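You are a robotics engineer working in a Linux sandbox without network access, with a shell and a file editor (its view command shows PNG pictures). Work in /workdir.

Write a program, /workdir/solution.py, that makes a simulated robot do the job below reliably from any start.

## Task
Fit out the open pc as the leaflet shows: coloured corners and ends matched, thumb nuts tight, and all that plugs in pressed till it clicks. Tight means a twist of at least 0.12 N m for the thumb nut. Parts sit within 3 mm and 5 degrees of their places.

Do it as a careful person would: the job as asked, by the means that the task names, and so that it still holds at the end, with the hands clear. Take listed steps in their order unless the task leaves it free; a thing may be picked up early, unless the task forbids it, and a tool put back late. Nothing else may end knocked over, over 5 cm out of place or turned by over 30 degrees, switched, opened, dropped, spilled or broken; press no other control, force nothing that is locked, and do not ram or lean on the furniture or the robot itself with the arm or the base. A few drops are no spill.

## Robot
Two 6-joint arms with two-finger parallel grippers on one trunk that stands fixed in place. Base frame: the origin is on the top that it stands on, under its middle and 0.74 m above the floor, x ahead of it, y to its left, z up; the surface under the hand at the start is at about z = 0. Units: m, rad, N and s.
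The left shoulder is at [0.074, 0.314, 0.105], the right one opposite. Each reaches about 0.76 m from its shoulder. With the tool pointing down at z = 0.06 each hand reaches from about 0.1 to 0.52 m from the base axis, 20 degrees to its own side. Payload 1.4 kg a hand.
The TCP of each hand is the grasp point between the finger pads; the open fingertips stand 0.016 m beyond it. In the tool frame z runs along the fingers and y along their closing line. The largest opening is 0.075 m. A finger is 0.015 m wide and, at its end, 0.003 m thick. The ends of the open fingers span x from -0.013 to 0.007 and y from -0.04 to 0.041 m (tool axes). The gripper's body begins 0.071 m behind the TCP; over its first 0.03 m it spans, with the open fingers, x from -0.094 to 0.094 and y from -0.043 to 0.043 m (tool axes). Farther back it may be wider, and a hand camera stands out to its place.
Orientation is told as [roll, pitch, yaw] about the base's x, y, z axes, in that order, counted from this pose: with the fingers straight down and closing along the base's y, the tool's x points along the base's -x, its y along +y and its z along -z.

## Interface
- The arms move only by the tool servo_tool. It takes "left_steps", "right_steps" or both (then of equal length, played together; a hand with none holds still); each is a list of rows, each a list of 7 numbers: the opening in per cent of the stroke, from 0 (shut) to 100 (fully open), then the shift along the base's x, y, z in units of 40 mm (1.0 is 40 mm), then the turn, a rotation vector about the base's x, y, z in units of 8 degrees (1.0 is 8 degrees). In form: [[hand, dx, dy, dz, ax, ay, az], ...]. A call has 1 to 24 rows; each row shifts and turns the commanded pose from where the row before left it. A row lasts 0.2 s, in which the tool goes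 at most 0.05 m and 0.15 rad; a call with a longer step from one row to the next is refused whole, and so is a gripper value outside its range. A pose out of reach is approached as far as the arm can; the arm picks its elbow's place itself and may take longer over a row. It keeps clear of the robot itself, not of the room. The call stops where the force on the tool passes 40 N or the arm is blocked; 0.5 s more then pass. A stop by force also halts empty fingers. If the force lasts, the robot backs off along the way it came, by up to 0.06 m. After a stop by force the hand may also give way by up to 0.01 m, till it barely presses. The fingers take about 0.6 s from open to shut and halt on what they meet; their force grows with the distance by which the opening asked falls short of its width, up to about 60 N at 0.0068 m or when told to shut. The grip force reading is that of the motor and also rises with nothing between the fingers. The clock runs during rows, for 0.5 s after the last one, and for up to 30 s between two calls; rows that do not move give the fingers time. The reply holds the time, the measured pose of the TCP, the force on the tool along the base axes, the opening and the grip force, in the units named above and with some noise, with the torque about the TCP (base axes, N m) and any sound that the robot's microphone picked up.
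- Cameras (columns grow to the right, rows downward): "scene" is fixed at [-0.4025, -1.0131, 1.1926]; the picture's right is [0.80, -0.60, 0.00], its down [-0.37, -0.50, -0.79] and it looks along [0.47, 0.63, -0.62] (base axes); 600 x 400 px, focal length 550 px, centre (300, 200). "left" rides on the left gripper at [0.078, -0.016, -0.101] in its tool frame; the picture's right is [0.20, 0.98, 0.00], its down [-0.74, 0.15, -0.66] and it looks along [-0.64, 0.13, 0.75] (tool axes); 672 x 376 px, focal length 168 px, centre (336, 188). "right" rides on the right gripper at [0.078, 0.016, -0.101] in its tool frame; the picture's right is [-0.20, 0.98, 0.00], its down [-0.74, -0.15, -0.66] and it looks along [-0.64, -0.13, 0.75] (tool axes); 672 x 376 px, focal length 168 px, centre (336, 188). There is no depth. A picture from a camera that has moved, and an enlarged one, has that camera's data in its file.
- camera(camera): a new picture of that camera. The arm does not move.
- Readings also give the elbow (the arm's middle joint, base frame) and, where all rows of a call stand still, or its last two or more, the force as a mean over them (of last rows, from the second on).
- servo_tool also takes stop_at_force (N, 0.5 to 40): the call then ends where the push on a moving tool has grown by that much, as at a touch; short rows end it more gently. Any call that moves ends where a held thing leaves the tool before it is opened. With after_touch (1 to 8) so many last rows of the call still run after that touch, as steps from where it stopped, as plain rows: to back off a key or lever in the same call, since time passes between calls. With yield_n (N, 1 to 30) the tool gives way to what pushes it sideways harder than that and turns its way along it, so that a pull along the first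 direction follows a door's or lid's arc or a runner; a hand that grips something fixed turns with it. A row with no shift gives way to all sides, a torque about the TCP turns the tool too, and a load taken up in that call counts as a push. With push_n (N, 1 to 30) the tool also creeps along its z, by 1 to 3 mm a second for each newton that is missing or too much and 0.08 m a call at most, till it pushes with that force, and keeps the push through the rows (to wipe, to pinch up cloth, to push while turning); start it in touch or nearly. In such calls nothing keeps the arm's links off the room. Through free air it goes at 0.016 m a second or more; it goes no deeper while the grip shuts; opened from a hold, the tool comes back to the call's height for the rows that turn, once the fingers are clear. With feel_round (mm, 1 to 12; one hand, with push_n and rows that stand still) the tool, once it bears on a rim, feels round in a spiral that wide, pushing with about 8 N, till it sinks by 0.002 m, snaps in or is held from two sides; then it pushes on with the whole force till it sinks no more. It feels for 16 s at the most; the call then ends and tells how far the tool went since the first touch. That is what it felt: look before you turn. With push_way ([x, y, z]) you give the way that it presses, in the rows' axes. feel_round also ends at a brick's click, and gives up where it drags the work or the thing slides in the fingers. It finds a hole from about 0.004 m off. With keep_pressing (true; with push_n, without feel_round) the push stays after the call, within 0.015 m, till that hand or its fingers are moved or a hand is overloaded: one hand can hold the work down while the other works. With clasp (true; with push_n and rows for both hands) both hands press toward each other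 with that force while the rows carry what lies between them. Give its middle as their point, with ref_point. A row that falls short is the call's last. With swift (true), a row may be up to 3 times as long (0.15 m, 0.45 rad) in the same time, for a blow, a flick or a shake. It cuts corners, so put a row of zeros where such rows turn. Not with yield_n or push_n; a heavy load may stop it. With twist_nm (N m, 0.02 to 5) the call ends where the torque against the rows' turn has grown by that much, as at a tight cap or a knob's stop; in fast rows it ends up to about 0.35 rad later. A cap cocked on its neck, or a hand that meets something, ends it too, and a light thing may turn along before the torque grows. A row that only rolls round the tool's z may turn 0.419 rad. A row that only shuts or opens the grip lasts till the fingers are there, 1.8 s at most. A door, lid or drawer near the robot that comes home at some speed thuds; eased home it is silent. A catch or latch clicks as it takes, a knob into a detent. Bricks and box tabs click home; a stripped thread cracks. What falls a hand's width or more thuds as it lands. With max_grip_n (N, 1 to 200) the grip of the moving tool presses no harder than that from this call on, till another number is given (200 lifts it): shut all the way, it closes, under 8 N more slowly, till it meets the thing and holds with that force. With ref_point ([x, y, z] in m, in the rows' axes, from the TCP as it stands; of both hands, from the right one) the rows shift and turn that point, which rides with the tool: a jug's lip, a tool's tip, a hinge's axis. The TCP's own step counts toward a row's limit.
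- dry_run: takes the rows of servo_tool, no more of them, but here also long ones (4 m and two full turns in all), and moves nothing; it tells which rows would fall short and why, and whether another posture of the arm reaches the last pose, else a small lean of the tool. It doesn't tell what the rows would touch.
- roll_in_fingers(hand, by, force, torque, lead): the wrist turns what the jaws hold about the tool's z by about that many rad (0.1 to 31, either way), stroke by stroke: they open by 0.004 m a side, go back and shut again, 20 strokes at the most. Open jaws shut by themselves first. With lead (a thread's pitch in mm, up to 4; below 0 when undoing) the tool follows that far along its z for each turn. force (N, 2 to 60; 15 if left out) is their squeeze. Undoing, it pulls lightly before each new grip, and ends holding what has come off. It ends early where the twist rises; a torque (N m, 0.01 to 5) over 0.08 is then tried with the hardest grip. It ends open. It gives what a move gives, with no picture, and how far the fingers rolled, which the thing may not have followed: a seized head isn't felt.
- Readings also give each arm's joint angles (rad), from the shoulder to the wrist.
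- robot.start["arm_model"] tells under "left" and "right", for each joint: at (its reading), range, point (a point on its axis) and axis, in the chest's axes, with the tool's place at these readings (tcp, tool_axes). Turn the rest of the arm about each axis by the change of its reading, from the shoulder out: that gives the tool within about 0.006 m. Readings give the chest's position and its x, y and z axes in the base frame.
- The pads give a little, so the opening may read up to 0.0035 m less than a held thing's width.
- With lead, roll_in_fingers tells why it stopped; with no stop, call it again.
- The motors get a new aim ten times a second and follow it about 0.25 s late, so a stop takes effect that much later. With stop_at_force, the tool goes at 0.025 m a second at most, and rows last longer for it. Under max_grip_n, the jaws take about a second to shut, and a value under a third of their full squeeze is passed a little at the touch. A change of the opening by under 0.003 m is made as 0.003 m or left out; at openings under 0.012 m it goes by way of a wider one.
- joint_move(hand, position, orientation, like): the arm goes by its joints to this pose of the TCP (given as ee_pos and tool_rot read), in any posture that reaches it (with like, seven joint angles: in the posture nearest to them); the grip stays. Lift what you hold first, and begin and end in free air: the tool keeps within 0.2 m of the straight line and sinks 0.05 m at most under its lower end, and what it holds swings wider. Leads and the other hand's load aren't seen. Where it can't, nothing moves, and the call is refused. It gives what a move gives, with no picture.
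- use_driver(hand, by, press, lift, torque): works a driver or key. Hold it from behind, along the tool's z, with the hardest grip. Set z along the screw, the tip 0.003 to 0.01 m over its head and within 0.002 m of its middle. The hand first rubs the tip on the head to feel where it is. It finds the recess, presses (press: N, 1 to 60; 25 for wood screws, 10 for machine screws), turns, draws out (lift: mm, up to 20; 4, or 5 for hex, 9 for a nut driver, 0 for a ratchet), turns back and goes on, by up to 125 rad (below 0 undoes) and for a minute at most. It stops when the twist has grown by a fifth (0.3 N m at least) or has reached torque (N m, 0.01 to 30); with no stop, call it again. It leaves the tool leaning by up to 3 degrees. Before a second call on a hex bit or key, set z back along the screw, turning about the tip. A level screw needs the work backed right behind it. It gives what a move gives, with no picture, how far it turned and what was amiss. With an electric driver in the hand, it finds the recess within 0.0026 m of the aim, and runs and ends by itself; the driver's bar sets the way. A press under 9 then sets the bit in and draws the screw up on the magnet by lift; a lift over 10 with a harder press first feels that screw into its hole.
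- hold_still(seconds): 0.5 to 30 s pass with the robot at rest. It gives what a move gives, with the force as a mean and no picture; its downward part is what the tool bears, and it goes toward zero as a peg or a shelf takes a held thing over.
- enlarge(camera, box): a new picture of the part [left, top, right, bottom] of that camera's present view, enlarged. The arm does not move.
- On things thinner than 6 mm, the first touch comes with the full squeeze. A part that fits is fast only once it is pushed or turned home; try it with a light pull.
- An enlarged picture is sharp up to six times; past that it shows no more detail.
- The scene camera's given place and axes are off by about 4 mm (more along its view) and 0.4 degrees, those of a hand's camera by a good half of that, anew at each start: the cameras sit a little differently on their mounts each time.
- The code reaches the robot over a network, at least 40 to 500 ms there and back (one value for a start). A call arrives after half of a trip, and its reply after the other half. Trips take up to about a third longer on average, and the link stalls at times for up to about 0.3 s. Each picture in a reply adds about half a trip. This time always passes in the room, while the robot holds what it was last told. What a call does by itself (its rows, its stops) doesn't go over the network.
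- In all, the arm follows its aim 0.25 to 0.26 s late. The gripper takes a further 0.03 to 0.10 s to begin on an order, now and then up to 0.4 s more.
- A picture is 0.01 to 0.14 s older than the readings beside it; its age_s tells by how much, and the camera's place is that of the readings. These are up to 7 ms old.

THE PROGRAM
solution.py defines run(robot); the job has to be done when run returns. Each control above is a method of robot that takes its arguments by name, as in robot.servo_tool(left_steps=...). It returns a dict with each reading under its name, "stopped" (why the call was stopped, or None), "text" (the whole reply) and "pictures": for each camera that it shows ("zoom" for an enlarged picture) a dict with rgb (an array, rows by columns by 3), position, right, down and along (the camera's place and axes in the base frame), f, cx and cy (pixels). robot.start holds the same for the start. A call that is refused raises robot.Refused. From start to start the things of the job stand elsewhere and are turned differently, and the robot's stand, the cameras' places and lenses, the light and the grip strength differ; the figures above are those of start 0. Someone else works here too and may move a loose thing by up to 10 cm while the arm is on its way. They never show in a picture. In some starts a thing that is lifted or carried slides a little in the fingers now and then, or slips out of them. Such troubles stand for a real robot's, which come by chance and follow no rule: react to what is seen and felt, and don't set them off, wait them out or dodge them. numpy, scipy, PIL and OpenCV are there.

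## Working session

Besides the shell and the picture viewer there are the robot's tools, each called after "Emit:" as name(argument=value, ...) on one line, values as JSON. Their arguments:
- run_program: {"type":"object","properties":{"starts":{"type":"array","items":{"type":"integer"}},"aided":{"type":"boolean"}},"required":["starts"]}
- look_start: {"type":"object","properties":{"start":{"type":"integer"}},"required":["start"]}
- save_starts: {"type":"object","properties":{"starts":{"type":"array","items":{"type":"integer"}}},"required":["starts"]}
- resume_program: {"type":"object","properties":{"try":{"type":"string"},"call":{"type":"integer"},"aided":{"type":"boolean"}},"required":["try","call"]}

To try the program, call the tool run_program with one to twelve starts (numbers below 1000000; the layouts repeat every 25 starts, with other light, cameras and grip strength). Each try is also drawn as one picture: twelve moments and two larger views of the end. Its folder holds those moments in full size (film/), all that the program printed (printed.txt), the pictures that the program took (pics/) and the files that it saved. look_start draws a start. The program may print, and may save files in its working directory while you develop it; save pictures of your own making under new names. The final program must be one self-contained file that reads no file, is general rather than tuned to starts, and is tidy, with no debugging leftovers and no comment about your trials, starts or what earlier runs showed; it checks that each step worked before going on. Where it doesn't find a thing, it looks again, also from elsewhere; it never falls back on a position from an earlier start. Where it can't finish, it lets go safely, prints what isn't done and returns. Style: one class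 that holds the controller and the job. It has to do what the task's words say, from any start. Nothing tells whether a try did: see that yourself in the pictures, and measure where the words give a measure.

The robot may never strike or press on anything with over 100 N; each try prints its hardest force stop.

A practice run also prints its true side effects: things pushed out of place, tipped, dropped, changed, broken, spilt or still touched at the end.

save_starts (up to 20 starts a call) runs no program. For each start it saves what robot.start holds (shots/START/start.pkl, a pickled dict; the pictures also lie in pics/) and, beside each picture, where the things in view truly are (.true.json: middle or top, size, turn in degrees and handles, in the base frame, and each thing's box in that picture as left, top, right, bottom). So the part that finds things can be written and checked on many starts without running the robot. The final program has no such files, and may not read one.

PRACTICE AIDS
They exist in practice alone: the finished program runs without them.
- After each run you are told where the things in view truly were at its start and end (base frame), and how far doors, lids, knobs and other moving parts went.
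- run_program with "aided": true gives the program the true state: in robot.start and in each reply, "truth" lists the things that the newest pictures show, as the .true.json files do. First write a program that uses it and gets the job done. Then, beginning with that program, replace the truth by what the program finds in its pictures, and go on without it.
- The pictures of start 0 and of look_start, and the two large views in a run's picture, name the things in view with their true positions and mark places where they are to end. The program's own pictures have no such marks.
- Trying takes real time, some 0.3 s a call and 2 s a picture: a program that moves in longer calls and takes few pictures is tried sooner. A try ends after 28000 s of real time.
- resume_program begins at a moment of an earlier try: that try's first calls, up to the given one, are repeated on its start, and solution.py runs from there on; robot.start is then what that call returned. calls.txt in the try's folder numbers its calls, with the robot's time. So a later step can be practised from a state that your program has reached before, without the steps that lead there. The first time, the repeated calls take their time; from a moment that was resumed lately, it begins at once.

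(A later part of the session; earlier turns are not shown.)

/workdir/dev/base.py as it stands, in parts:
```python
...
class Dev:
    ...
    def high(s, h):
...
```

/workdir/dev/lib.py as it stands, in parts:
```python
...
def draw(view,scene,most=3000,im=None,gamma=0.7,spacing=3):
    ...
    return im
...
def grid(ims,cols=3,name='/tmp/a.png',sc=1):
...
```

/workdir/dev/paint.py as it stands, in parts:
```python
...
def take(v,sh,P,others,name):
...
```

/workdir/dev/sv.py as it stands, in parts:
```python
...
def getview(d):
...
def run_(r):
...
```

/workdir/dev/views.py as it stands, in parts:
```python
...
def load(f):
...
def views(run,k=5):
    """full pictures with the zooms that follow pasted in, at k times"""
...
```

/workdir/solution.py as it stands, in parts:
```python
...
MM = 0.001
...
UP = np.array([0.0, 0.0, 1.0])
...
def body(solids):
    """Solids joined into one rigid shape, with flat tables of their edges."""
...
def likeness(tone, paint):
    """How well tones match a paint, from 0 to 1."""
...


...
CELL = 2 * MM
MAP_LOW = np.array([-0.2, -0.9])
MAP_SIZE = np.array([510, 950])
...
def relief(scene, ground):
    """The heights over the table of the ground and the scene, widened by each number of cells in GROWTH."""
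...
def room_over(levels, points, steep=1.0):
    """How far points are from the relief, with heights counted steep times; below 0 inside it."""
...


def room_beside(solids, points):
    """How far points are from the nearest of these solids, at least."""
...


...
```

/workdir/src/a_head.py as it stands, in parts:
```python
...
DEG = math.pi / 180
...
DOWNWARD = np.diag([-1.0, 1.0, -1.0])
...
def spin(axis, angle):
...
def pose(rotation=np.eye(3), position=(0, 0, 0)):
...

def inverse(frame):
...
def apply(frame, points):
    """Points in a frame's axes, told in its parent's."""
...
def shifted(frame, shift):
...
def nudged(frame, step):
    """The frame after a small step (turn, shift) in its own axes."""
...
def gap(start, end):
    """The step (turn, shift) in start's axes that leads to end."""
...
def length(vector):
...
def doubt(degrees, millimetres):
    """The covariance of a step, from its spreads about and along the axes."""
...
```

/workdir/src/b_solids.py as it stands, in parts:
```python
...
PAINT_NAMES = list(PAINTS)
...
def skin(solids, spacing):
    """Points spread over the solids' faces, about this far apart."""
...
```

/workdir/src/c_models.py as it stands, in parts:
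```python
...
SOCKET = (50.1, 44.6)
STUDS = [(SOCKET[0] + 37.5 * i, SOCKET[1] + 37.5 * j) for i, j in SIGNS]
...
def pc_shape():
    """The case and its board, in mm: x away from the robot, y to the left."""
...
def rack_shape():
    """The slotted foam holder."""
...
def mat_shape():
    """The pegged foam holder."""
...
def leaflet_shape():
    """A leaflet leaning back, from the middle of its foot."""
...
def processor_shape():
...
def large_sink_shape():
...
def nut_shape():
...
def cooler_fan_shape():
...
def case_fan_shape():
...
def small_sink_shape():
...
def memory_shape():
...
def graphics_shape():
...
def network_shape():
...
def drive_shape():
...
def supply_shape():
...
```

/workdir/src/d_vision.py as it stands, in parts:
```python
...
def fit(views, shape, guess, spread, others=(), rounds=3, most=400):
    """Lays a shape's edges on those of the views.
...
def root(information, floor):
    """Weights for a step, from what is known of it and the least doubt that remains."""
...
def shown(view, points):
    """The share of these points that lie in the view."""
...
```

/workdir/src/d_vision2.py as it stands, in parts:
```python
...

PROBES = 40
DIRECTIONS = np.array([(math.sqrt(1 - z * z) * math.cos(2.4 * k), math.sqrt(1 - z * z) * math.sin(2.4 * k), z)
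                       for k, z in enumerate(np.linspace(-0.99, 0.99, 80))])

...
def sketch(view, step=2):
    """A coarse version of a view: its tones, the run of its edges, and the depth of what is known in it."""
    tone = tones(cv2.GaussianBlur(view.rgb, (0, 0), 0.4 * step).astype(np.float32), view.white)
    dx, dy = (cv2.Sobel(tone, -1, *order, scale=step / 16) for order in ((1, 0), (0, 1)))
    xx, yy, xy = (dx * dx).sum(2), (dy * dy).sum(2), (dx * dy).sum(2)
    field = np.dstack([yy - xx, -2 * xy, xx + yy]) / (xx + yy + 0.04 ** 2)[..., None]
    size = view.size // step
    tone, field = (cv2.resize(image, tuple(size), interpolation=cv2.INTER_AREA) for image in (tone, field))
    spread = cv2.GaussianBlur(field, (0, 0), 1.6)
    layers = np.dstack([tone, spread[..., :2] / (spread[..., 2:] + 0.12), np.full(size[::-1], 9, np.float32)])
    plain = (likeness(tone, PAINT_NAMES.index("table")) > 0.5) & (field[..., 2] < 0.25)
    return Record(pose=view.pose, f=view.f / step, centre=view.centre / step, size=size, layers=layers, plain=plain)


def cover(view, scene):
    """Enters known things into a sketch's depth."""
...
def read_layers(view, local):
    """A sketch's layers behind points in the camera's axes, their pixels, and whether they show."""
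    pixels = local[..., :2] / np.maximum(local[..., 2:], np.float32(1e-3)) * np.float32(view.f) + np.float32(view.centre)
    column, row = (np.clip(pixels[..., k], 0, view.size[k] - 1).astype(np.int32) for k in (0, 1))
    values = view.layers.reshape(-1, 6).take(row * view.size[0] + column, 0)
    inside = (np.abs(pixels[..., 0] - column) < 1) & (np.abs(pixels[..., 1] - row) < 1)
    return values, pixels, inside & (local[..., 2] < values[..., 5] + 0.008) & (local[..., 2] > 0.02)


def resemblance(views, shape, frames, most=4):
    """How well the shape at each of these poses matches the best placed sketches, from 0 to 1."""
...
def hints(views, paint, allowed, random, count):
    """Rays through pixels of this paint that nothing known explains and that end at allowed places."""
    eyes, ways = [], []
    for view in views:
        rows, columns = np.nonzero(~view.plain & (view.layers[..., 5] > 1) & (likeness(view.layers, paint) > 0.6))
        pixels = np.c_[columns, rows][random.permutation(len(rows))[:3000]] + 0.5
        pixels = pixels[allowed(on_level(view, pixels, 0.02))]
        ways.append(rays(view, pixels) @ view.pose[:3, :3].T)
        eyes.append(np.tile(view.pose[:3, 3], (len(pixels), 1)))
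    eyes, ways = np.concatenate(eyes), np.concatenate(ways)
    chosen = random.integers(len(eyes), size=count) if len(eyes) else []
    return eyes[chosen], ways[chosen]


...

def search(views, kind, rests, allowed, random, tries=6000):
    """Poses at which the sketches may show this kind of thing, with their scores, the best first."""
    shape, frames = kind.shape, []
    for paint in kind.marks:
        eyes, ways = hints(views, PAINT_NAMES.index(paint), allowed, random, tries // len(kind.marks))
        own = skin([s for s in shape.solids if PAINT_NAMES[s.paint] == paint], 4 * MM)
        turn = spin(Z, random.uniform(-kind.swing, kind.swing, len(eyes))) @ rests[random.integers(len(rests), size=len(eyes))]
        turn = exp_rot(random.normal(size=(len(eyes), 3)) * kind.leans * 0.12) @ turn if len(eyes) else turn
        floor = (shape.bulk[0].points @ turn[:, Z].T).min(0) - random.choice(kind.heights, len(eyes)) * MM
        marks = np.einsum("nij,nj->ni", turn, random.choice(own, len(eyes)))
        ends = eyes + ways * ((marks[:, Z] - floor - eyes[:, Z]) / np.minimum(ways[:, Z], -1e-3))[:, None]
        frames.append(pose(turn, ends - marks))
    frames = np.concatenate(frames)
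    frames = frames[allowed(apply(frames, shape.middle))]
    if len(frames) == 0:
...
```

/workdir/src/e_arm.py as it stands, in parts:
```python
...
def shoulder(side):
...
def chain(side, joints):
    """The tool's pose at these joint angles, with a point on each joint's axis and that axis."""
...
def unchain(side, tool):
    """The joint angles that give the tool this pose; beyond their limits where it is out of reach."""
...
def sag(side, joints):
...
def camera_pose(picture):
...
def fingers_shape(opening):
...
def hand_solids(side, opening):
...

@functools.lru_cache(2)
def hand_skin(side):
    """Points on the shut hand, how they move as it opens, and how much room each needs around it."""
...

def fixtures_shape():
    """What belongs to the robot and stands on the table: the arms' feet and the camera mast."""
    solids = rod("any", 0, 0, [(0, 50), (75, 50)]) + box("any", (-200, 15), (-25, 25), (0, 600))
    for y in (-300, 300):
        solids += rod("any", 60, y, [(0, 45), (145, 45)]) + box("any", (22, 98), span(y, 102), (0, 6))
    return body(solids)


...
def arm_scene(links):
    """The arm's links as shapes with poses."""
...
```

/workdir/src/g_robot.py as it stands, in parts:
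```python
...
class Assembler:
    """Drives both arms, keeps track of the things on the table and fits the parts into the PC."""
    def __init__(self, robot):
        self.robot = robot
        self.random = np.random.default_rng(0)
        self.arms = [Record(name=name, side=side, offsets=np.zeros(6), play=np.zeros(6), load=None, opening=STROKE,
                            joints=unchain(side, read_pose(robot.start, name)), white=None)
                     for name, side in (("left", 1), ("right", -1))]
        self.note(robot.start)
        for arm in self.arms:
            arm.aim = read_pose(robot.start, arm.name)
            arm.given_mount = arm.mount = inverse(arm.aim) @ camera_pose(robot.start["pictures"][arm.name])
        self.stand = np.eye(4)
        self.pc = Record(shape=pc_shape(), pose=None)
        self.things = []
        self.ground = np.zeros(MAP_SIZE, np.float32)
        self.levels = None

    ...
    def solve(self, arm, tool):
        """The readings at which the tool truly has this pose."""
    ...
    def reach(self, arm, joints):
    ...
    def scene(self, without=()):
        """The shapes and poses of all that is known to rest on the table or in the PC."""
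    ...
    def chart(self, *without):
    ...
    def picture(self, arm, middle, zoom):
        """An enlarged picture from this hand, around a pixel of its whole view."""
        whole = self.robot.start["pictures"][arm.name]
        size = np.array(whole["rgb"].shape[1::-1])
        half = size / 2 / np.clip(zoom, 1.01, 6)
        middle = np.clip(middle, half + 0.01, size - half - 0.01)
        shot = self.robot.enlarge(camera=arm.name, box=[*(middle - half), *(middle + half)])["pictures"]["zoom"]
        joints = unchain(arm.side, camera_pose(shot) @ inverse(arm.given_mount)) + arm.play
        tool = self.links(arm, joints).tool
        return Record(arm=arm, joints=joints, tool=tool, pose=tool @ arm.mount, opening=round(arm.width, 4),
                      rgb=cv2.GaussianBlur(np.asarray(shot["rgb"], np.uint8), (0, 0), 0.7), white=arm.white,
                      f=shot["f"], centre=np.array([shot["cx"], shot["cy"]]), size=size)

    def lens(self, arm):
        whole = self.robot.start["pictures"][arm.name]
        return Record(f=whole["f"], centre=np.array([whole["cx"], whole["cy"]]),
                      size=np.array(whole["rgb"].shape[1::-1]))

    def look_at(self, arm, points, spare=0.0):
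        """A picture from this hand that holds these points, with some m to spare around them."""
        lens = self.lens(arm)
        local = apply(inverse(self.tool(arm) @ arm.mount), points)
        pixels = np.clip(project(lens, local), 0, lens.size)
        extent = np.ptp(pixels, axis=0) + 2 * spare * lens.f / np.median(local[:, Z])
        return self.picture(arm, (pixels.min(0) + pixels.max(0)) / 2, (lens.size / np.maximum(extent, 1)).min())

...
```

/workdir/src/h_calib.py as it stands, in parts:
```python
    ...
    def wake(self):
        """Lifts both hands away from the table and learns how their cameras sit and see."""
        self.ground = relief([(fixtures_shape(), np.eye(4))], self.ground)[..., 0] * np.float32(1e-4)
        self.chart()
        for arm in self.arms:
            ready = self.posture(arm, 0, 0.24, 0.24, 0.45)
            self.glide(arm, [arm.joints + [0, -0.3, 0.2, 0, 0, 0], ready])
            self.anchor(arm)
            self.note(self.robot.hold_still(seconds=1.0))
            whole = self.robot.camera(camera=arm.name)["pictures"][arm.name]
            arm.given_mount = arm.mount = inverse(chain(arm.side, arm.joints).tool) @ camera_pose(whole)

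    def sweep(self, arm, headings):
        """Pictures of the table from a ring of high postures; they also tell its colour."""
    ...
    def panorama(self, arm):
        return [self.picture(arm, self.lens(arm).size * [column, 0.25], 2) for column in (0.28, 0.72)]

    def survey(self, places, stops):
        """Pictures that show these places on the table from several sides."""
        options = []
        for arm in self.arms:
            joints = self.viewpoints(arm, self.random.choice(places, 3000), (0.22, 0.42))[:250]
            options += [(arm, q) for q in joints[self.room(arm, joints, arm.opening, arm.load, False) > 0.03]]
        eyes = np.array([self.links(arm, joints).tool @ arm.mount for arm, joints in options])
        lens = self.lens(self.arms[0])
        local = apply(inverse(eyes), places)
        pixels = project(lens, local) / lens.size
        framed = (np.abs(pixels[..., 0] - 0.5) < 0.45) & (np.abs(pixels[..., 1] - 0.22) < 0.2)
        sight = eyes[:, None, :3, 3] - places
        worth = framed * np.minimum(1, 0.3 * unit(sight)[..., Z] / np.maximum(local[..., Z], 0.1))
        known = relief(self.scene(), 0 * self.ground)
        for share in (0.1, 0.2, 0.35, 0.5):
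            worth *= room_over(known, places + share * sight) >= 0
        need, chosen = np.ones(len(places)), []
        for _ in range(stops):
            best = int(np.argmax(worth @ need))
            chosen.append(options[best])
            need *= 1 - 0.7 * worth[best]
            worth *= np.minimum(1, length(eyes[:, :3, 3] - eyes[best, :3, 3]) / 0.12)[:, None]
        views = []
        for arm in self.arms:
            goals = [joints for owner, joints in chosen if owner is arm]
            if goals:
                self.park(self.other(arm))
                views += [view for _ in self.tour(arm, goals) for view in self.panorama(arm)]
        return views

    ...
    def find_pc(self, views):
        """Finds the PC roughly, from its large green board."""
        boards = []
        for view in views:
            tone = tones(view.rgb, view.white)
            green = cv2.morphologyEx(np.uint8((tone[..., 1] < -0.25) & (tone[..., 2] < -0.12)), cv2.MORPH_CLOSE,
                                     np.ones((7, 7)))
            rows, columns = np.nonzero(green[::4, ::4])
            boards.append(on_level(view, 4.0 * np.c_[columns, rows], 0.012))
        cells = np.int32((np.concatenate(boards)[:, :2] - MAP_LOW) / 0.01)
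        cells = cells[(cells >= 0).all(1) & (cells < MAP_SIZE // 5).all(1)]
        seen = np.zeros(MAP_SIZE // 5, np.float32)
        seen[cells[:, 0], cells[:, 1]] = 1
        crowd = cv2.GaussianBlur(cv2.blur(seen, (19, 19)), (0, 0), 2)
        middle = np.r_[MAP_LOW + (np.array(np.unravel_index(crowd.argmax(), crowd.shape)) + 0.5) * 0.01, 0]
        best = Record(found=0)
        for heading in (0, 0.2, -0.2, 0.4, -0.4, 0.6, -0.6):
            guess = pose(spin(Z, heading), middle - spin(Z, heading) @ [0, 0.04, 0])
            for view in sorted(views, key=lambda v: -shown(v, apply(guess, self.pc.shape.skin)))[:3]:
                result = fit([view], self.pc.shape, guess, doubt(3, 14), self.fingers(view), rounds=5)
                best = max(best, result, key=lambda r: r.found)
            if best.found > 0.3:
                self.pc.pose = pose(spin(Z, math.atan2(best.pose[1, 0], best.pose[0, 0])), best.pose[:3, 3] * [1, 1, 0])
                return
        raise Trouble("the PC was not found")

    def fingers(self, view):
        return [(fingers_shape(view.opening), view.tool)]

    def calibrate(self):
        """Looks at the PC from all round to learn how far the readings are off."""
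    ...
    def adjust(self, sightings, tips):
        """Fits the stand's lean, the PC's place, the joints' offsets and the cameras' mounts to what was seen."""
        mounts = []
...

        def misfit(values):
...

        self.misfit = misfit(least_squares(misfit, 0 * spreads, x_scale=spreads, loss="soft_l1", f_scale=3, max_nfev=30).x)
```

```bash
cd /workdir && cat >> src/d_vision2.py <<'EOF'


def about(frame, spread):
    """The covariance of a step in a frame's own axes, from that of a step of its parent."""
    back = frame[:3, :3].T
    carry = np.block([[back, np.zeros((3, 3))], [-back @ np.cross(np.eye(3), frame[:3, 3]), back]])
    return carry @ spread @ carry.T


def resting(frame, point, degrees, millimetres):
    """The covariance of a step in a frame's own axes, from spreads in the room's axes at a point of it."""
    return about(pose(frame[:3, :3], -frame[:3, :3] @ point), doubt(degrees, millimetres))


def turned(frame, point, angle):
    """The frame turned about the upright line through one of its points."""
    pivot = pose(position=apply(frame, point))
    return pivot @ pose(spin(Z, angle)) @ inverse(pivot) @ frame


def mistakable(kind, frame):
    """The poses for which this one is easily taken: the same thing turned round."""
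    marked = np.concatenate([s.points for s in kind.shape.solids if PAINT_NAMES[s.paint] == kind.marks[0]])
    pivots = [kind.shape.middle] + [(marked.min(0) + marked.max(0)) / 2] * (kind.shape.high[X] > 0.06)
    return [turned(frame, pivot, k * math.pi / 2) for pivot in pivots for k in kind.doubles]


def weigh(views, kind, guess, others, millimetres=4):
    """Fits a thing to each of the views that show it best; gives the mean pose and how well it fits."""
    shape = kind.shape
    middle = apply(guess, shape.middle)
    points = apply(guess, shape.skin[::len(shape.skin) // 24 + 1])
    worth = [read_layers(view.sketch, apply(inverse(view.pose), points))[2].mean() ** 2
             * min(1.5, view.f / length(middle - view.pose[:3, 3]) / 1000) for view in views]
    lean = 4 if kind.leans else 0.7
    spread = resting(guess, shape.middle, [lean, lean, 4], [millimetres, millimetres, 2.5])
    floor = resting(guess, shape.middle, 0.5, 2.0 if len(views) > 1 else 0.05)
    total, pull, found, weight = np.linalg.inv(spread) / 9, np.zeros(6), 0, 0.2
    for k in np.argsort(worth)[::-1][:3]:
        if worth[k] > 0.15:
            result = fit([views[k]], shape, guess, spread, views[k].own + others, 3, 200)
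            weights = root(result.information, floor)
            information = weights.T @ weights * result.found
            total, pull = total + information, pull + information @ gap(guess, result.pose)
            found, weight = found + worth[k] * result.found, weight + worth[k]
    frame = nudged(guess, np.linalg.solve(total, pull))
    return Record(pose=frame, found=found / weight, look=resemblance([v.sketch for v in views], shape, frame[None])[0])
EOF
cat > dev/det.py <<'EOF'
exec(open('/workdir/dev/sv.py').read())
import time
RUNS=[r for r in RUNS if '/01'+r.split('/01')[-1][0] in('/012','/013')]
I=np.eye(3)[None]
def K(shape,marks,heights=(0,),leans=0,rests=I,count=1,doubles=()): return Record(swing=math.pi,shape=shape,marks=marks,heights=heights,leans=leans,rests=np.array(rests),count=count,doubles=doubles)
FL=[np.eye(3),spin(Y,-90*DEG),spin(Y,-90*DEG)]
KINDS={'slotted foam holder':K(rack_shape(),['pink'],doubles=(2,)),'pegged foam holder':K(mat_shape(),['pink'],doubles=(2,)),
'memory module':K(memory_shape(),['red'],(11,),count=2,doubles=(2,)),'disk drive':K(drive_shape(),['yellow'],(8,),count=2,doubles=(2,)),
'red cooler fan':K(cooler_fan_shape(),['red'],(0,8)),'small heat sink':K(small_sink_shape(),['blue'],(0,8),doubles=(1,)),'white case fan':K(case_fan_shape(),['black'],(8,)),
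'processor':K(processor_shape(),['yellow'],(20,),doubles=(1,2,3)),'large heat sink':K(large_sink_shape(),['metal'],(0,),doubles=(1,)),'power supply':K(supply_shape(),['slate','black']),
'graphics card':K(graphics_shape(),['black','purple','yellow'],(0,10),1,FL,doubles=(2,)),'network card':K(network_shape(),['green'],(0,10),1,FL,doubles=(1,2,3)),
'thumb nut':K(nut_shape(),['yellow'],(0,0,8),1,[spin(Y,83*DEG)],4,doubles=(2,))}
def prep(r):
    L=run_(r); vs=[getview(d) for d in L['views'] if d['tag'] in('survey','near','far')]
    vs+=[getview(d) for d in L['views'] if d['tag'] in('first',)]
    def links(k,q):
        side=1-2*k; q=q+L['arms'][k][0]; c=chain(side,q+sag(side,q)); return Record(points=apply(L['stand'],c.points))
    def parked(k):
        side=1-2*k; turn=spin(Z,side*.7); return unchain(side,pose(turn@spin(Y,-.45)@DOWNWARD,shoulder(side)*[1,1,0]+turn@[.18,0,.24]))
    sk=[sketch(v) for v in vs]; pc=pc_shape(); fx=fixtures_shape()
    for v,s in zip(vs,sk): v.sketch=s; v.own=[(fingers_shape(v.opening),v.tool)]; cover(s,[(pc,L['pc']),(fingers_shape(v.opening),v.tool),(fx,np.eye(4))]+[x for k in (0,1) for x in arm_scene(links(k,v.joints if HANDS[k]==v.hand else parked(k)))[:1 if HANDS[k]==v.hand else 3]])
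    return L,vs,sk
if __name__=='__main__':
  pc=pc_shape(); sh=leaflet_shape()
  for r in [r for r in RUNS if r.split('start')[1] in sys.argv[1].split(',')]:
    t0=time.time(); L,vs,sk=prep(r); rnd=np.random.default_rng(0); known=[]
    for y0 in (0,-.665):
        mid=L['pc']@pose(np.eye(3),[.17,y0,0])
        use=sorted(vs,key=lambda v:-shown(v,apply(mid,[[x,y,1.7*x] for y in np.linspace(-.25 if y0==0 else .1,.25,5) for x in (0,.04)])))[:8]
        q=max([fit(use,sh,shifted(mid,mid[:3,:3]@[x,y,0]),doubt([.2,.5,1.2],[7,9,.3]),[(pc,L['pc'])],3,60) for x in (-.03,-.01,.01,.03) for y in (-.04,-.02,0,.02,.04)],key=lambda q:q.found)
        known.append((sh,q.pose)); [cover(v,known[-1:]) for v in sk]
    print('==',r[-8:],len(vs),round(time.time()-t0,1))
    def allowed(p):
        l=apply(inverse(L['pc']),p); return (p[:,0]>0)&(np.hypot(p[:,0]-.06,np.abs(p[:,1])-.3)<.65)&(p[:,0]<.69)&(np.abs(l[:,1])<.5)&~((np.abs(l[:,0])<.11)&(np.abs(l[:,1])<.14))
    for n,k in KINDS.items():
        if len(sys.argv)>2 and not any(a in n for a in sys.argv[2:]): continue
        t0=time.time(); out=[]; T=np.array([apply(L['W'],t['centre']) for t in L['truth'] if t['name']==n]+[[9,9,9]]); got=[]
        for rep in range(k.count+1):
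            F,S=search(sk,k,k.rests,lambda p:allowed(p)&(length(p[:,None]-np.array(got+[[9,9,9]])).min(1)>.02),rnd)
            if not len(F): break
            C=list(F[:5][S[:5]>.5*S[0]]); near=[(s,f) for s,f in known+[(pc,L['pc'])]]
            R=[weigh(vs,k,f,near) for f in C]; sc=lambda q:q.found*max(q.look,0)**.5; b=max(R,key=sc)
            R2=[weigh(vs,k,f,near) for f in mistakable(k,b.pose)]; R2.sort(key=sc); R2=sorted(R2+[b],key=sc); b=R2[-1]
            f=b.pose; m=apply(f,k.shape.middle); got.append(m); e=length(T-m).min()
            out.append('%.2f/%.2f%s(%s)'%(b.found,b.look,'~%.1f'%(sc(R2[-2])/sc(b)) if len(R2)>1 else '','%.0f'%(e*1e3) if e<.03 else '%.2f,%.2f'%(f[0,3],f[1,3])))
            if rep<k.count and b.look>.1: known.append((k.shape,f)); [cover(v,[(k.shape,f)]) for v in sk] if 'holder' not in n else 0
        print('%-8s %.0fs'%(n[:8],time.time()-t0),*out)
    ims=[]
    for v in vs[:16]:
        im=None
        for i in range(len(known)): im=draw(v,[known[i]]+known[:i]+known[i+1:],1500,im)
        ims.append(cv2.dilate(im,np.ones((1,1)))[::-1,::-1])
    grid(ims,4,'/tmp/b.png',.6)
EOF
(python3 dev/det.py 14,12,3 > /tmp/o1 2>&1 & python3 dev/det.py 18,8,0 > /tmp/o2 2>&1; wait; cat /tmp/o1 /tmp/o2)
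```

```text
== _start14 44 4.4
Traceback (most recent call last):
  File "/workdir/dev/det.py", line 43, in <module>
    R2=[weigh(vs,k,f,near) for f in mistakable(k,b.pose)]; R2.sort(key=sc); R2=sorted(R2+[b],key=sc); b=R2[-1]
                                    ~~~~~~~~~~^^^^^^^^^^
  File "/workdir/src/d_vision2.py", line 185, in mistakable
    pivots = [kind.shape.middle] + [(marked.min(0) + marked.max(0)) / 2] * (kind.shape.high[X] > 0.06)
                                   ~~~~~~~~~~~~~~~~~~~~~~~~~~~~~~~~~~~~~~^~~~~~~~~~~~~~~~~~~~~~~~~~~~~
TypeError: can't multiply sequence by non-int of type 'numpy.bool'
== 3_start0 36 4.0
Traceback (most recent call last):
  File "/workdir/dev/det.py", line 43, in <module>
    R2=[weigh(vs,k,f,near) for f in mistakable(k,b.pose)]; R2.sort(key=sc); R2=sorted(R2+[b],key=sc); b=R2[-1]
                                    ~~~~~~~~~~^^^^^^^^^^
  File "/workdir/src/d_vision2.py", line 185, in mistakable
    pivots = [kind.shape.middle] + [(marked.min(0) + marked.max(0)) / 2] * (kind.shape.high[X] > 0.06)
                                   ~~~~~~~~~~~~~~~~~~~~~~~~~~~~~~~~~~~~~~^~~~~~~~~~~~~~~~~~~~~~~~~~~~~
TypeError: can't multiply sequence by non-int of type 'numpy.bool'
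```

```bash
cd /workdir && sed -i 's/\* (kind.shape.high\[X\] > 0.06)/* int(kind.shape.high[X] > 0.06)/' src/d_vision2.py && (python3 dev/det.py 14,12,3 > /tmp/o1 2>&1 & python3 dev/det.py 18,8,0 > /tmp/o2 2>&1; wait; paste <(cut -c1-100 /tmp/o1) <(cut -c9-100 /tmp/o2) | sed 's/\t/ | /')
```

```text
== _start14 44 4.4 | rt0 36 3.7
slotted  3s 0.50/0.34~1.0(3) 0.29/0.32~0.9(24) |  3s 0.38/0.25~1.0(3) 0.30/0.24~0.6(0.37,0.42)
pegged f 2s 0.52/0.38~0.8(5) 0.31/0.30~0.9(0.33,0.69) |  2s 0.45/0.31~0.8(2) 0.36/0.29~1.0(14)
memory m 3s 0.66/0.47~0.6(4) 0.67/0.27~0.7(9) 0.50/0.22~0.9(27) |  3s 0.69/0.37~0.8(2) 0.70/0.30~0.7(4) 0.71/0.37~0.7(2)
disk dri 3s 0.61/0.36~0.5(7) 0.61/0.35~0.5(3) 0.37/0.29~0.5(12) |  3s 0.68/0.45~0.4(4) 0.59/0.46~0.4(3) 0.27/0.23~0.9(0.23,0.10)
red cool 2s 0.72/0.44(5) 0.57/0.34(6) |  2s 0.68/0.36(6) 0.58/0.30(4)
small he 2s 0.35/0.39~0.5(5) 0.21/0.26~0.9(3) |  2s 0.48/0.34~0.3(3) 0.32/0.27~0.5(15)
white ca 2s 0.64/0.35(5) 0.47/0.17(0.27,0.24) |  2s 0.66/0.43(4) 0.26/0.18(0.37,0.27)
processo 2s 0.28/0.34~0.7(4) 0.13/0.14~0.9(0.53,0.46) |  2s 0.22/0.31~0.6(1) 0.13/0.10~0.3(0.20,-0.13)
large he 3s 0.58/0.56~0.3(6) 0.27/0.38~0.5(0.69,0.22) |  3s 0.54/0.55~0.3(3) 0.29/0.35~0.4(25)
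power su 2s 0.65/0.37(8) 0.41/0.21(16) |  2s 0.38/0.33(5) 0.27/0.19(29)
graphics 2s 0.55/0.47~0.4(8) 0.29/0.22~0.0(0.61,0.25) |  2s 0.26/0.28~0.1(0.66,0.37) 0.53/0.29~0.2(3)
network  2s 0.59/0.48~0.6(4) 0.36/0.29~1.0(12) |  2s 0.79/0.43~0.4(4) 0.70/0.29~0.3(13)
thumb nu 4s 0.70/0.35~0.6(7) 0.54/0.39~0.5(4) 0.67/0.30~0.4(7) 0.63/0.26~0.4(6) 0.19/0.13~0.9(17) |  4s 0.58/0.43~0.5(3) 0.66/0.31~0.4(2) 0.73/0.40~0.4(4) 0.68/0.29~0.3(3) 0.45/0.14~0.4(12)
== _start12 36 4.1 | t18 36 3.9
slotted  3s 0.44/0.26~1.0(3) 0.28/0.25~1.0(27) |  3s 0.51/0.35~0.6(0.22,0.52) 0.26/0.29~0.4(0.14,0.52)
pegged f 2s 0.49/0.41~0.7(2) 0.30/0.26~0.8(0.39,0.41) |  2s 0.54/0.38~0.7(0.20,-0.02) 0.33/0.24~1.0(0.20,-0.04)
memory m 3s 0.64/0.48~0.7(3) 0.69/0.39~0.9(3) 0.69/0.39~0.5(2) |  3s 0.70/0.37~0.6(5) 0.69/0.28~0.5(7) 0.40/0.29~0.6(23)
disk dri 3s 0.66/0.40~0.6(6) 0.61/0.43~0.5(5) 0.42/0.27~0.6(25) |  2s 0.69/0.44~0.5(4) 0.58/0.39~0.5(4) 0.47/0.24~0.6(17)
red cool 2s 0.67/0.34(5) 0.44/0.31(10) |  2s 0.74/0.30(8) 0.21/0.15(0.08,0.64)
small he 2s 0.50/0.37~0.4(3) 0.35/0.22~0.5(15) |  2s 0.36/0.27~0.5(7) 0.29/0.22~0.6(16)
white ca 2s 0.67/0.53(2) 0.27/0.18(0.39,0.45) |  1s 0.69/0.45(3) 0.40/0.25(0.02,0.30)
processo 1s 0.30/0.26~0.5(5) 0.11/0.19~0.4(0.34,0.53) |  1s 0.28/0.24~0.6(1) 0.29/0.16~1.0(0.51,0.17)
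large he 3s 0.29/0.55~0.6(3) 0.28/0.38~0.4(0.62,-0.31) |  2s 0.45/0.53~0.3(6) 0.28/0.38~0.3(23)
power su 2s 0.60/0.37(2) 0.26/0.24(21) |  2s 0.66/0.40(7) 0.39/0.23(16)
graphics 2s 0.69/0.44~0.1(4) 0.30/0.25~0.0(0.66,-0.31) |  3s 0.57/0.48~0.1(3) 0.39/0.44~0.1(21)
network  2s 0.63/0.45~0.3(4) 0.37/0.18~0.3(19) |  2s 0.37/0.28~0.3(6) 0.38/0.14~0.2(13)
thumb nu 4s 0.65/0.31~0.5(2) 0.61/0.26~0.5(2) 0.61/0.31~0.5(3) 0.53/0.26~0.4(14) 0.13/0.05~1.0(18) |  4s 0.61/0.33~0.5(6) 0.60/0.36~0.5(2) 0.69/0.17~0.4(6) 0.50/0.25~0.1(26) 0.44/0.22~0.9(4)
== 3_start3 36 3.8 | rt8 36 3.4
slotted  3s 0.49/0.39~0.7(0.43,0.49) 0.36/0.31~1.0(0.42,0.49) |  3s 0.34/0.31~0.7(0.38,0.26) 0.21/0.25~0.8(0.42,0.26)
pegged f 2s 0.50/0.43~0.6(0.26,-0.11) 0.22/0.27~0.9(0.27,-0.09) |  2s 0.46/0.41~0.6(0.28,-0.31) 0.21/0.19~0.6(0.43,0.23)
memory m 2s 0.76/0.49~0.8(3) 0.74/0.50~0.8(2) 0.71/0.44~0.8(3) |  3s 0.79/0.34~0.7(2) 0.62/0.31~0.6(1) 0.72/0.34~0.8(3)
disk dri 2s 0.72/0.42~0.5(2) 0.70/0.45~0.4(4) 0.19/0.23~1.0(0.22,0.37) |  2s 0.64/0.37~0.5(5) 0.64/0.38~0.5(3) 0.35/0.28~0.8(0.23,0.07)
red cool 2s 0.72/0.48(3) 0.16/0.06(0.22,-0.15) |  2s 0.76/0.47(5) 0.28/0.12(8)
small he 2s 0.61/0.40~0.5(3) 0.39/0.32~0.5(11) |  2s 0.62/0.47~0.4(6) 0.48/0.42~0.4(5)
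white ca 1s 0.72/0.49(2) 0.19/0.22(0.02,0.38) |  2s 0.70/0.42(5) 0.39/0.21(0.29,-0.16)
processo 2s 0.26/0.41~0.7(2) 0.11/0.18~0.8(0.66,0.52) |  2s 0.33/0.33~0.7(4) 0.12/0.14~0.8(0.36,0.36)
large he 3s 0.65/0.59~0.3(2) 0.47/0.29~0.5(0.63,-0.15) |  3s 0.62/0.53~0.3(4) 0.32/0.37~0.6(0.56,-0.34)
power su 2s 0.62/0.34(5) 0.41/0.29(7) |  2s 0.66/0.40(6) 0.44/0.31(15)
graphics 2s 0.61/0.43~0.4(2) 0.22/0.12~0.1(0.59,-0.06) |  3s 0.47/0.24~0.0(3) 0.20/0.22~0.0(0.68,0.15)
network  3s 0.67/0.49~0.5(3) 0.53/0.27~0.4(15) |  3s 0.73/0.35~0.4(4) 0.38/0.25~0.6(19)
thumb nu 4s 0.68/0.43~0.6(3) 0.64/0.44~0.4(1) 0.63/0.35~0.5(3) 0.58/0.32~0.6(2) 0.25/0.20~0.2(0.29,0 |  4s 0.64/0.39~0.5(5) 0.76/0.32~0.5(5) 0.73/0.27~0.6(2) 0.55/0.30~0.5(8) 0.36/0.28~0.4(4)
```

```bash
cd /workdir && python3 - <<'EOF'
s=open('src/c_models.py').read()
s+='''

def site(x, y, z, axis, width, depth):
    """A place to grip: its middle, the axis along which the jaws close, its width, how far the tips go past it."""
    return Record(point=np.array([x, y, z]) * MM, axis=axis, width=width * MM, depth=depth * MM)


def kind(name, shape, marks, seats=(), sites=(), entry=0, symmetry=1, doubles=(), heights=(0, 8), rests=(0,),
         stands=False):
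    """A kind of thing.

    marks are the paints by which it is spotted, doubles the quarter turns after which it looks much
    the same, heights those of what it may rest on and rests its leans about y there. It enters its
    seats in the PC over entry mm, in any of symmetry turns; one that stands can be set down."""
    return Record(name=name, shape=shape, marks=marks, seats=np.array(seats) * MM, sites=sites, entry=entry * MM,
                  turns=pose(spin(Z, np.arange(symmetry) * 2 * math.pi / symmetry)), doubles=doubles,
                  heights=heights, rests=spin(Y, np.array(rests) * DEG), leans=int(any(rests)), stands=stands)


def part_kinds():
    """The parts in the leaflet's order."""
    return [
        kind("processor", processor_shape(), ["yellow"], [(*SOCKET, 19)],
             [site(0, 0, 0.8, axis, 38, depth) for axis in (X, Y) for depth in (2.5, 4.5)],
             entry=3, doubles=(1, 2, 3), heights=(20,), stands=True),
        kind("large heat sink", large_sink_shape(), ["metal"], [(*SOCKET, 24)],
             [site(0, 0, 18, axis, 56, 7) for axis in (X, Y)],
             entry=14, symmetry=2, doubles=(1,), heights=(0,), stands=True),
        kind("thumb nut", nut_shape(), ["yellow"], [(*stud, 29.8) for stud in STUDS],
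             [site(0, 0, 32, Y, 17.2, 4.5), site(0, 0, 9, Y, 11, 3.5), site(0, 0, 14, Y, 11, 3.5)],
             entry=10.5, symmetry=12, doubles=(2,), heights=(0, 0, 8), rests=(83,)),
        kind("red cooler fan", cooler_fan_shape(), ["red"], [(*SOCKET, 51.6)],
             [site(0, 0, 8, Y, 56, 4)], entry=7, symmetry=4, stands=True),
        kind("small heat sink", small_sink_shape(), ["blue"], [(-78.2, -33.9, 14)],
             [site(0, 0, 13, axis, 30, 5) for axis in (X, Y)], entry=4.2, symmetry=2, doubles=(1,), stands=True),
        kind("case fan", case_fan_shape(), ["black"], [(50.1, 122.8, 12)],
             [site(0, 0, 44, X, 56, 8)] + [site(x, 0, 47, Y, 15, 9) for x in (0, 20)] + [site(20, 0, 14, Y, 15, 6)],
             entry=16, symmetry=2, heights=(8,)),
        kind("memory module", memory_shape(), ["red"], [(22.05, y, 13.5) for y in (-20.8, -46.7)],
             [site(x, 0, 26, Y, 6.6, 8) for x in (0, -20, 20, -48, 48)], entry=6.5, doubles=(2,), heights=(11,)),
        kind("network card", network_shape(), ["green"], [(-75.35, 94.8, 13.5)],
             [site(-4.15, y, 39, X, 9.9, 8) for y in (0, -16)]
             + [site(-2, 0, 26.25, Z, 52.5, 5), site(-2, 26, 29.55, Z, 45.9, 5), site(-2, -23, 29.55, Z, 45.9, 5)],
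             entry=6.5, doubles=(1, 2, 3), heights=(0, 10), rests=(0, -90, -90)),
        kind("graphics card", graphics_shape(), ["black", "purple", "yellow"], [(-23.2, 68.7, 13.5)],
             [site(-6.25, y, 46, X, 14.1, 9) for y in (0, -22, 22, -48)]
             + [site(-3, y, 30.25, Z, 60.5, 6) for y in (0, -32, 32)]
             + [site(-3, y, 33.55, Z, 53.9, 5) for y in (-54, 54)],
             entry=6.5, doubles=(2,), heights=(0, 10), rests=(0, -90, -90)),
        kind("disk drive", drive_shape(), ["yellow"], [(-50.6, y, 4) for y in (-82.7, -118.7)],
             [site(x, 0, 60, Y, 9.4, 10) for x in (0, -18, 18, -36, 36)] + [site(x, 0, 18, Y, 9.4, 10) for x in (-34, 34)],
             entry=24, doubles=(2,), heights=(8,)),
        kind("power supply", supply_shape(), ["slate", "black"], [(57.3, -100.65, 4)],
             [site(x, 0, 42, Y, 50, 9) for x in (0, -16, 16)], entry=16, symmetry=2, heights=(0,), stands=True),
    ]


def holder_kinds():
    return [kind(name, shape, ["pink"], doubles=(2,), heights=(0,))
            for name, shape in (("slotted holder", rack_shape()), ("pegged holder", mat_shape()))]
'''
open('src/c_models.py','w').write(s)
s=open('src/d_vision2.py').read()
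s=s.replace("def search(views, kind, rests, allowed, random, tries=6000):","def search(views, kind, allowed, random, tries=6000):")
s=s.replace("spin(Z, random.uniform(-kind.swing, kind.swing, len(eyes))) @ rests[random.integers(len(rests), size=len(eyes))]","spin(Z, random.uniform(-math.pi, math.pi, len(eyes))) @ random.choice(kind.rests, len(eyes))")
s=s.replace("size=size, layers=layers, plain=plain)","size=size, plain=plain,\n                  layers=layers.astype(np.float16))")
s=s.replace(".take(row * view.size[0] + column, 0)\n",".take(row * view.size[0] + column, 0).astype(np.float32)\n")
s=s.replace("""        rows, columns = np.nonzero(~view.plain & (view.layers[..., 5] > 1) & (likeness(view.layers, paint) > 0.6))
""","""        rows, columns = np.nonzero(~view.plain & (view.layers[..., 5] > 1))
        like = likeness(view.layers[rows, columns].astype(np.float32), paint) > 0.6
        rows, columns = rows[like], columns[like]
""")
s+='''

def overlap(shape, frame, scene):
    """The share of a shape that lies well inside the things of a scene."""
    points = apply(frame, shape.middle + 0.6 * (shape.skin - shape.middle))
    inside = [room_beside(other.solids, apply(inverse(place), points)) < -MM for other, place in scene
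              if length(apply(place, other.middle) - apply(frame, shape.middle)) < 0.25]
    return np.any(inside, 0).mean() if inside else 0.0


def detect(views, kind, allowed, scene, random):
    """The likeliest thing of this kind that the views show and that is not in the scene yet, or None."""
    merit = lambda seen: seen.found * math.sqrt(max(seen.look, 0)) * (overlap(kind.shape, seen.pose, scene) < 0.3)
    sightings = []
    for _ in range(2):
        tried = np.array([apply(seen.pose, kind.shape.middle) for seen in sightings[:1]] + [9 * UP])
        frames, scores = search([view.sketch for view in views], kind,
                                lambda p: allowed(p) & (length(p[:, None] - tried).min(1) > 0.07 * len(sightings[:1])), random)
        sightings += [weigh(views, kind, frame, scene) for frame in frames[:5]]
        sightings.sort(key=merit, reverse=True)
        if not sightings or merit(sightings[0]) > 0.33:
            break
    if sightings:
        sightings += [weigh(views, kind, frame, scene) for frame in mistakable(kind, sightings[0].pose)]
        best = max(sightings, key=merit)
        best.merit = merit(best)
        return best if best.merit > 0.08 else None


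def clutter(views, places):
    """How high things stand at these places that are neither the bare table nor known."""
    heights, standing = np.zeros(len(places)), np.arange(len(places))
    masks = [(cv2.erode(np.uint8(view.layers[..., 5] > 1), np.ones((5, 5))) > 0,
              cv2.erode(np.uint8(view.plain), np.ones((2, 2))) == 0) for view in views]
    for height in (0.005, 0.025, 0.045, 0.065, 0.085):
        seen, taken = np.zeros((2, len(standing)))
        for view, (unknown, marked) in zip(views, masks):
            local = apply(inverse(view.pose), places[standing] + height * UP)
            _, pixels, shows = read_layers(view, local)
            column, row = np.clip(pixels, 0, view.size - 1).astype(int).T
            weight = shows * unknown[row, column] * np.minimum(1, 0.3 / np.maximum(local[:, Z], 0.01)) ** 2
            seen, taken = seen + weight, taken + weight * marked[row, column]
        standing = standing[taken > 0.8 * seen + 0.2]
        heights[standing] = height + 0.01
    return heights
'''
open('src/d_vision2.py','w').write(s)
s=open('src/g_robot.py').read()
s=s.replace('''        self.things = []
''','''        self.kinds = part_kinds()
        self.things = []
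''')
s=s.replace('''        return Record(arm=arm, joints=joints, tool=tool, pose=tool @ arm.mount, opening=round(arm.width, 4),
''','''        return Record(arm=arm, joints=joints, tool=tool, pose=tool @ arm.mount, own=self.robot_scene(arm, tool),
''')
s=s.replace('''    def lens(self, arm):''','''    def robot_scene(self, arm, tool):
        """What a hand's camera may see of the robot: its own fingers and upper arm, and the other arm."""
        other = self.other(arm)
        theirs = self.links(other, other.joints + other.play)
        return ([(fingers_shape(round(arm.width, 4)), tool), (hand_shape(other.side, round(other.width, 4)), theirs.tool)]
                + arm_scene(self.links(arm, arm.joints))[:1] + arm_scene(theirs))

    def lens(self, arm):''')
open('src/g_robot.py','w').write(s)
s=open('src/e_arm.py').read()
s=s.replace('''@functools.lru_cache(2)
def hand_skin''','''@functools.lru_cache(8)
def hand_shape(side, opening):
    return body(hand_solids(side, opening))


@functools.lru_cache(2)
def hand_skin''')
open('src/e_arm.py','w').write(s)
s=open('src/h_calib.py').read()
s=s.replace("self.fingers(view)","view.own[:1]").replace('''    def fingers(self, view):
        return [(fingers_shape(view.opening), view.tool)]

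''','')
s=s.replace("        self.misfit = misfit(least_squares(","        misfit(least_squares(")
open('src/h_calib.py','w').write(s)
EOF
cat > src/i_find.py <<'EOF'

    # ------------------------------------------------------------ finding the things

    def workable(self, points):
        """Which of these points lie on the work area around the PC and within an arm's reach."""
        x, y, _ = np.moveaxis(apply(inverse(self.pc.pose), points), -1, 0)
        return ((points[..., X] > 0) & (points[..., X] < 0.69) & (np.abs(y) < 0.52)
                & (np.hypot(points[..., X] - 0.06, np.abs(points[..., Y]) - 0.3) < 0.66))

    def work_area(self, spacing):
        """Places on the table of the work area that nothing known covers."""
        places = np.array([(x, y, 0) for x in np.arange(0.01, 0.7, spacing) for y in np.arange(-0.9, 0.95, spacing)])
        places = places[self.workable(places)]
        return places[room_over(relief(self.scene(), self.fixtures), places + 3 * MM * UP) > 0]

    def prepare(self, views, without=()):
        """Gives each view a sketch in which the known things are entered."""
        for view in views:
            view.sketch = sketch(view)
            cover(view.sketch, view.own + self.scene(without) + [(fixtures_shape(), np.eye(4))])
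        return views

    def find_leaflets(self, views):
        """Finds the leaflet behind the PC and its neighbour."""
        shape = leaflet_shape()
        for beside in (0, -0.665):
            guess = self.pc.pose @ pose(position=[0.17, beside, 0])
            foot = apply(guess, [[x, y, 1.7 * x] for x in (0, 0.04) for y in np.linspace(-0.25 - beside / 2, 0.25, 5)])
            best = sorted(views, key=lambda view: -shown(view, foot))[:8]
            seen = max((fit(best, shape, guess @ pose(position=[x, y, 0]), doubt([0.2, 0.5, 1.2], [7, 9, 0.3]),
                            self.scene(), 3, 60) for x in np.linspace(-0.03, 0.03, 4) for y in np.linspace(-0.04, 0.04, 5)),
                       key=lambda result: result.found)
            self.things.append(Record(kind=None, shape=shape,
                                      pose=seen.pose if seen.found > 0.25 else guess @ pose(position=[-0.035, 0, 0])))

    def take_stock(self, first_views):
        """Looks over the work area and enters the parts, their holders and whatever else stands there."""
        views = self.survey(self.work_area(0.03), 12)
        self.find_leaflets(views)
        self.prepare(views)
        outside = lambda points: self.workable(points) & (
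            np.abs(apply(inverse(self.pc.pose), points)[:, :2]) > self.pc.shape.high[:2]).any(1)
        wanted = [kind for kind in self.kinds for _ in kind.seats]
        for kind in sorted(wanted, key=lambda k: SEARCH_ORDER.index(k.marks[0])) + holder_kinds():
            seen = detect(views, kind, outside, self.scene(), self.random)
            self.things.append(Record(kind=kind, shape=kind.shape, pose=seen and seen.pose, seat=None, seen=seen))
            for view in views if seen else []:
                cover(view.sketch, [(kind.shape, seen.pose)])
        self.map_clutter(views)
        return views

    def map_clutter(self, views):
        """Raises the ground outside the work area, and inside it where unknown things stand."""
        cells = np.stack(np.meshgrid(*[np.arange(0, n, 2) for n in MAP_SIZE], indexing="ij"), -1)
        places = np.dstack([MAP_LOW + (cells + 1) * CELL, 0 * cells[..., 0]])
        heights = np.where(self.workable(places) | (np.abs(places[..., Y]) < 0.25), 0, 0.09)
        free = self.workable(places) & (room_over(relief(self.scene(), self.fixtures), places + 6 * MM * UP, 9) > 8 * MM)
        heights[free] = clutter([view.sketch for view in views], places[free])
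        heights = cv2.morphologyEx(np.float32(heights), cv2.MORPH_OPEN, np.ones((2, 2)))
        heights = cv2.morphologyEx(heights, cv2.MORPH_CLOSE, np.ones((3, 3)))
        self.ground = np.maximum(self.fixtures, np.kron(heights, np.ones((2, 2), np.float32)))
        self.chart()
EOF
python3 - <<'EOF'
s=open('/workdir/src/h_calib.py').read()
s=s.replace('''        self.ground = relief([(fixtures_shape(), np.eye(4))], self.ground)[..., 0] * np.float32(1e-4)
''','')
open('/workdir/src/h_calib.py','w').write(s)
s=open('/workdir/src/g_robot.py').read()
s=s.replace('''        self.ground = np.zeros(MAP_SIZE, np.float32)
''','''        self.fixtures = relief([(fixtures_shape(), np.eye(4))], np.zeros(MAP_SIZE))[..., 0] * np.float32(1e-4)
        self.ground = self.fixtures
''')
open('/workdir/src/g_robot.py','w').write(s)
s=open('/workdir/src/e_arm.py').read()
s=s.replace('''def fixtures_shape():''','''@functools.lru_cache(1)
def fixtures_shape():''')
open('/workdir/src/e_arm.py','w').write(s)
s=open('/workdir/src/d_vision2.py').read()
s=s.replace('''PROBES = 40
''','''PROBES = 40
SEARCH_ORDER = ["red", "blue", "green", "metal", "slate", "black", "yellow"]
''')
open('/workdir/src/d_vision2.py','w').write(s)
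EOF
cat > exp/dev.py <<'EOF'

# ---- development harness
import pickle as _pk, time as _tm, os as _os, sys as _sys, resource as _rs
np.set_printoptions(precision=1, suppress=True, linewidth=200)
class Counter:
    def __init__(s, robot, n=0): s.r=robot; s.n=n; s.start=robot.start; s.Refused=robot.Refused; s.t=0; s.truth={}
    def __getattr__(s, k):
        f=getattr(s.r,k)
        def call(**a):
            s.n+=1; r=f(**a); s.t=r.get('time_s',s.t)
            return r
        return call
def save(a, name):
    r=a.robot; a.robot=None; lv=a.levels; a.levels=None
    for k in a.kinds+[t.kind for t in a.things if t.kind]: k.shape.templates={}
    _pk.dump((a.__dict__, r.n), open(f'state_{r.n}_{name}.pkl','wb')); a.robot=r; a.levels=lv
def restore(robot, path):
    d,n=_pk.load(open(path,'rb')); a=Assembler.__new__(Assembler); a.__dict__=d; a.robot=Counter(robot,n); a.chart(); return a
def plot(a, name='map.png'):
    im=relief(a.scene(),a.ground)[...,0]/1e4; im=cv2.applyColorMap(np.uint8(np.clip(np.sqrt(im/.1),0,1)*255),cv2.COLORMAP_TURBO)
    y=int((a.pc.pose[1,3]-MAP_LOW[1])/CELL); cv2.imwrite(name,im[90:460,max(0,y-290):y+290][::-1,::-1])
EOF
cat > exp/s2.py <<'EOF'

def run(robot):
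    a=Assembler(Counter(robot))
    a.wake(); views=[v for arm in a.arms for v in a.sweep(arm,(0.6,-0.1,-0.8))]
    a.find_pc(views); a.calibrate(); views=a.take_stock(None); plot(a); save(a,'stock')
    print('pc',a.pc.pose[:2,3]*1e3,'cpu',round(_tm.process_time()),'MB',_rs.getrusage(0).ru_maxrss>>10,' '.join('%s %.2f'%(t.kind.name[:4],t.seen.merit if t.seen else 0) for t in a.things if t.kind))
EOF
cat > mk.sh <<'EOF'
#!/bin/sh
cd /workdir; cat src/*.py exp/dev.py $1 > solution.py; python3 -m py_compile solution.py && python3 -m pyflakes solution.py 2>/dev/null | grep -v "imported but" | head
EOF
./mk.sh exp/s2.py; grep -n "self.robot.start\[" src/*.py
```

```text
src/g_robot.py:211:        whole = self.robot.start["pictures"][arm.name]
src/g_robot.py:230:        whole = self.robot.start["pictures"][arm.name]
```

```bash
cd /workdir && python3 - <<'EOF'
s=open('src/g_robot.py').read()
s=s.replace('''        whole = self.robot.start["pictures"][arm.name]
        size = np.array(whole["rgb"].shape[1::-1])
''','''        size = arm.lens.size
''')
s=s.replace('''    def lens(self, arm):
        whole = self.robot.start["pictures"][arm.name]
        return Record(f=whole["f"], centre=np.array([whole["cx"], whole["cy"]]),
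                      size=np.array(whole["rgb"].shape[1::-1]))

''','')
s=s.replace('''            arm.given_mount = arm.mount = inverse(arm.aim) @ camera_pose(robot.start["pictures"][arm.name])
''','''            whole = robot.start["pictures"][arm.name]
            arm.given_mount = arm.mount = inverse(arm.aim) @ camera_pose(whole)
            arm.lens = Record(f=whole["f"], centre=np.array([whole["cx"], whole["cy"]]),
                              size=np.array(whole["rgb"].shape[1::-1]))
''')
s=s.replace("lens = self.lens(arm)","lens = arm.lens")
open('src/g_robot.py','w').write(s)
s=open('src/h_calib.py').read()
s=s.replace("self.lens(arm).size","arm.lens.size").replace("self.lens(self.arms[0])","self.arms[0].lens")
open('src/h_calib.py','w').write(s)
s=open('src/i_find.py').read()
s=s.replace('''        views = self.survey(self.work_area(0.03), 12)
        self.find_leaflets(views)
''','''        for view in first_views:
            view.tool = self.links(view.arm, view.joints).tool
            view.pose, view.own[0] = view.tool @ view.arm.mount, (view.own[0][0], view.tool)
        views = self.survey(self.work_area(0.03), 12) + first_views
        self.find_leaflets(views)
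''')
open('src/i_find.py','w').write(s)
EOF
sed -i 's/a.take_stock(None)/a.take_stock(views)/' exp/s2.py; ./mk.sh exp/s2.py
```

```text
(no output)
```

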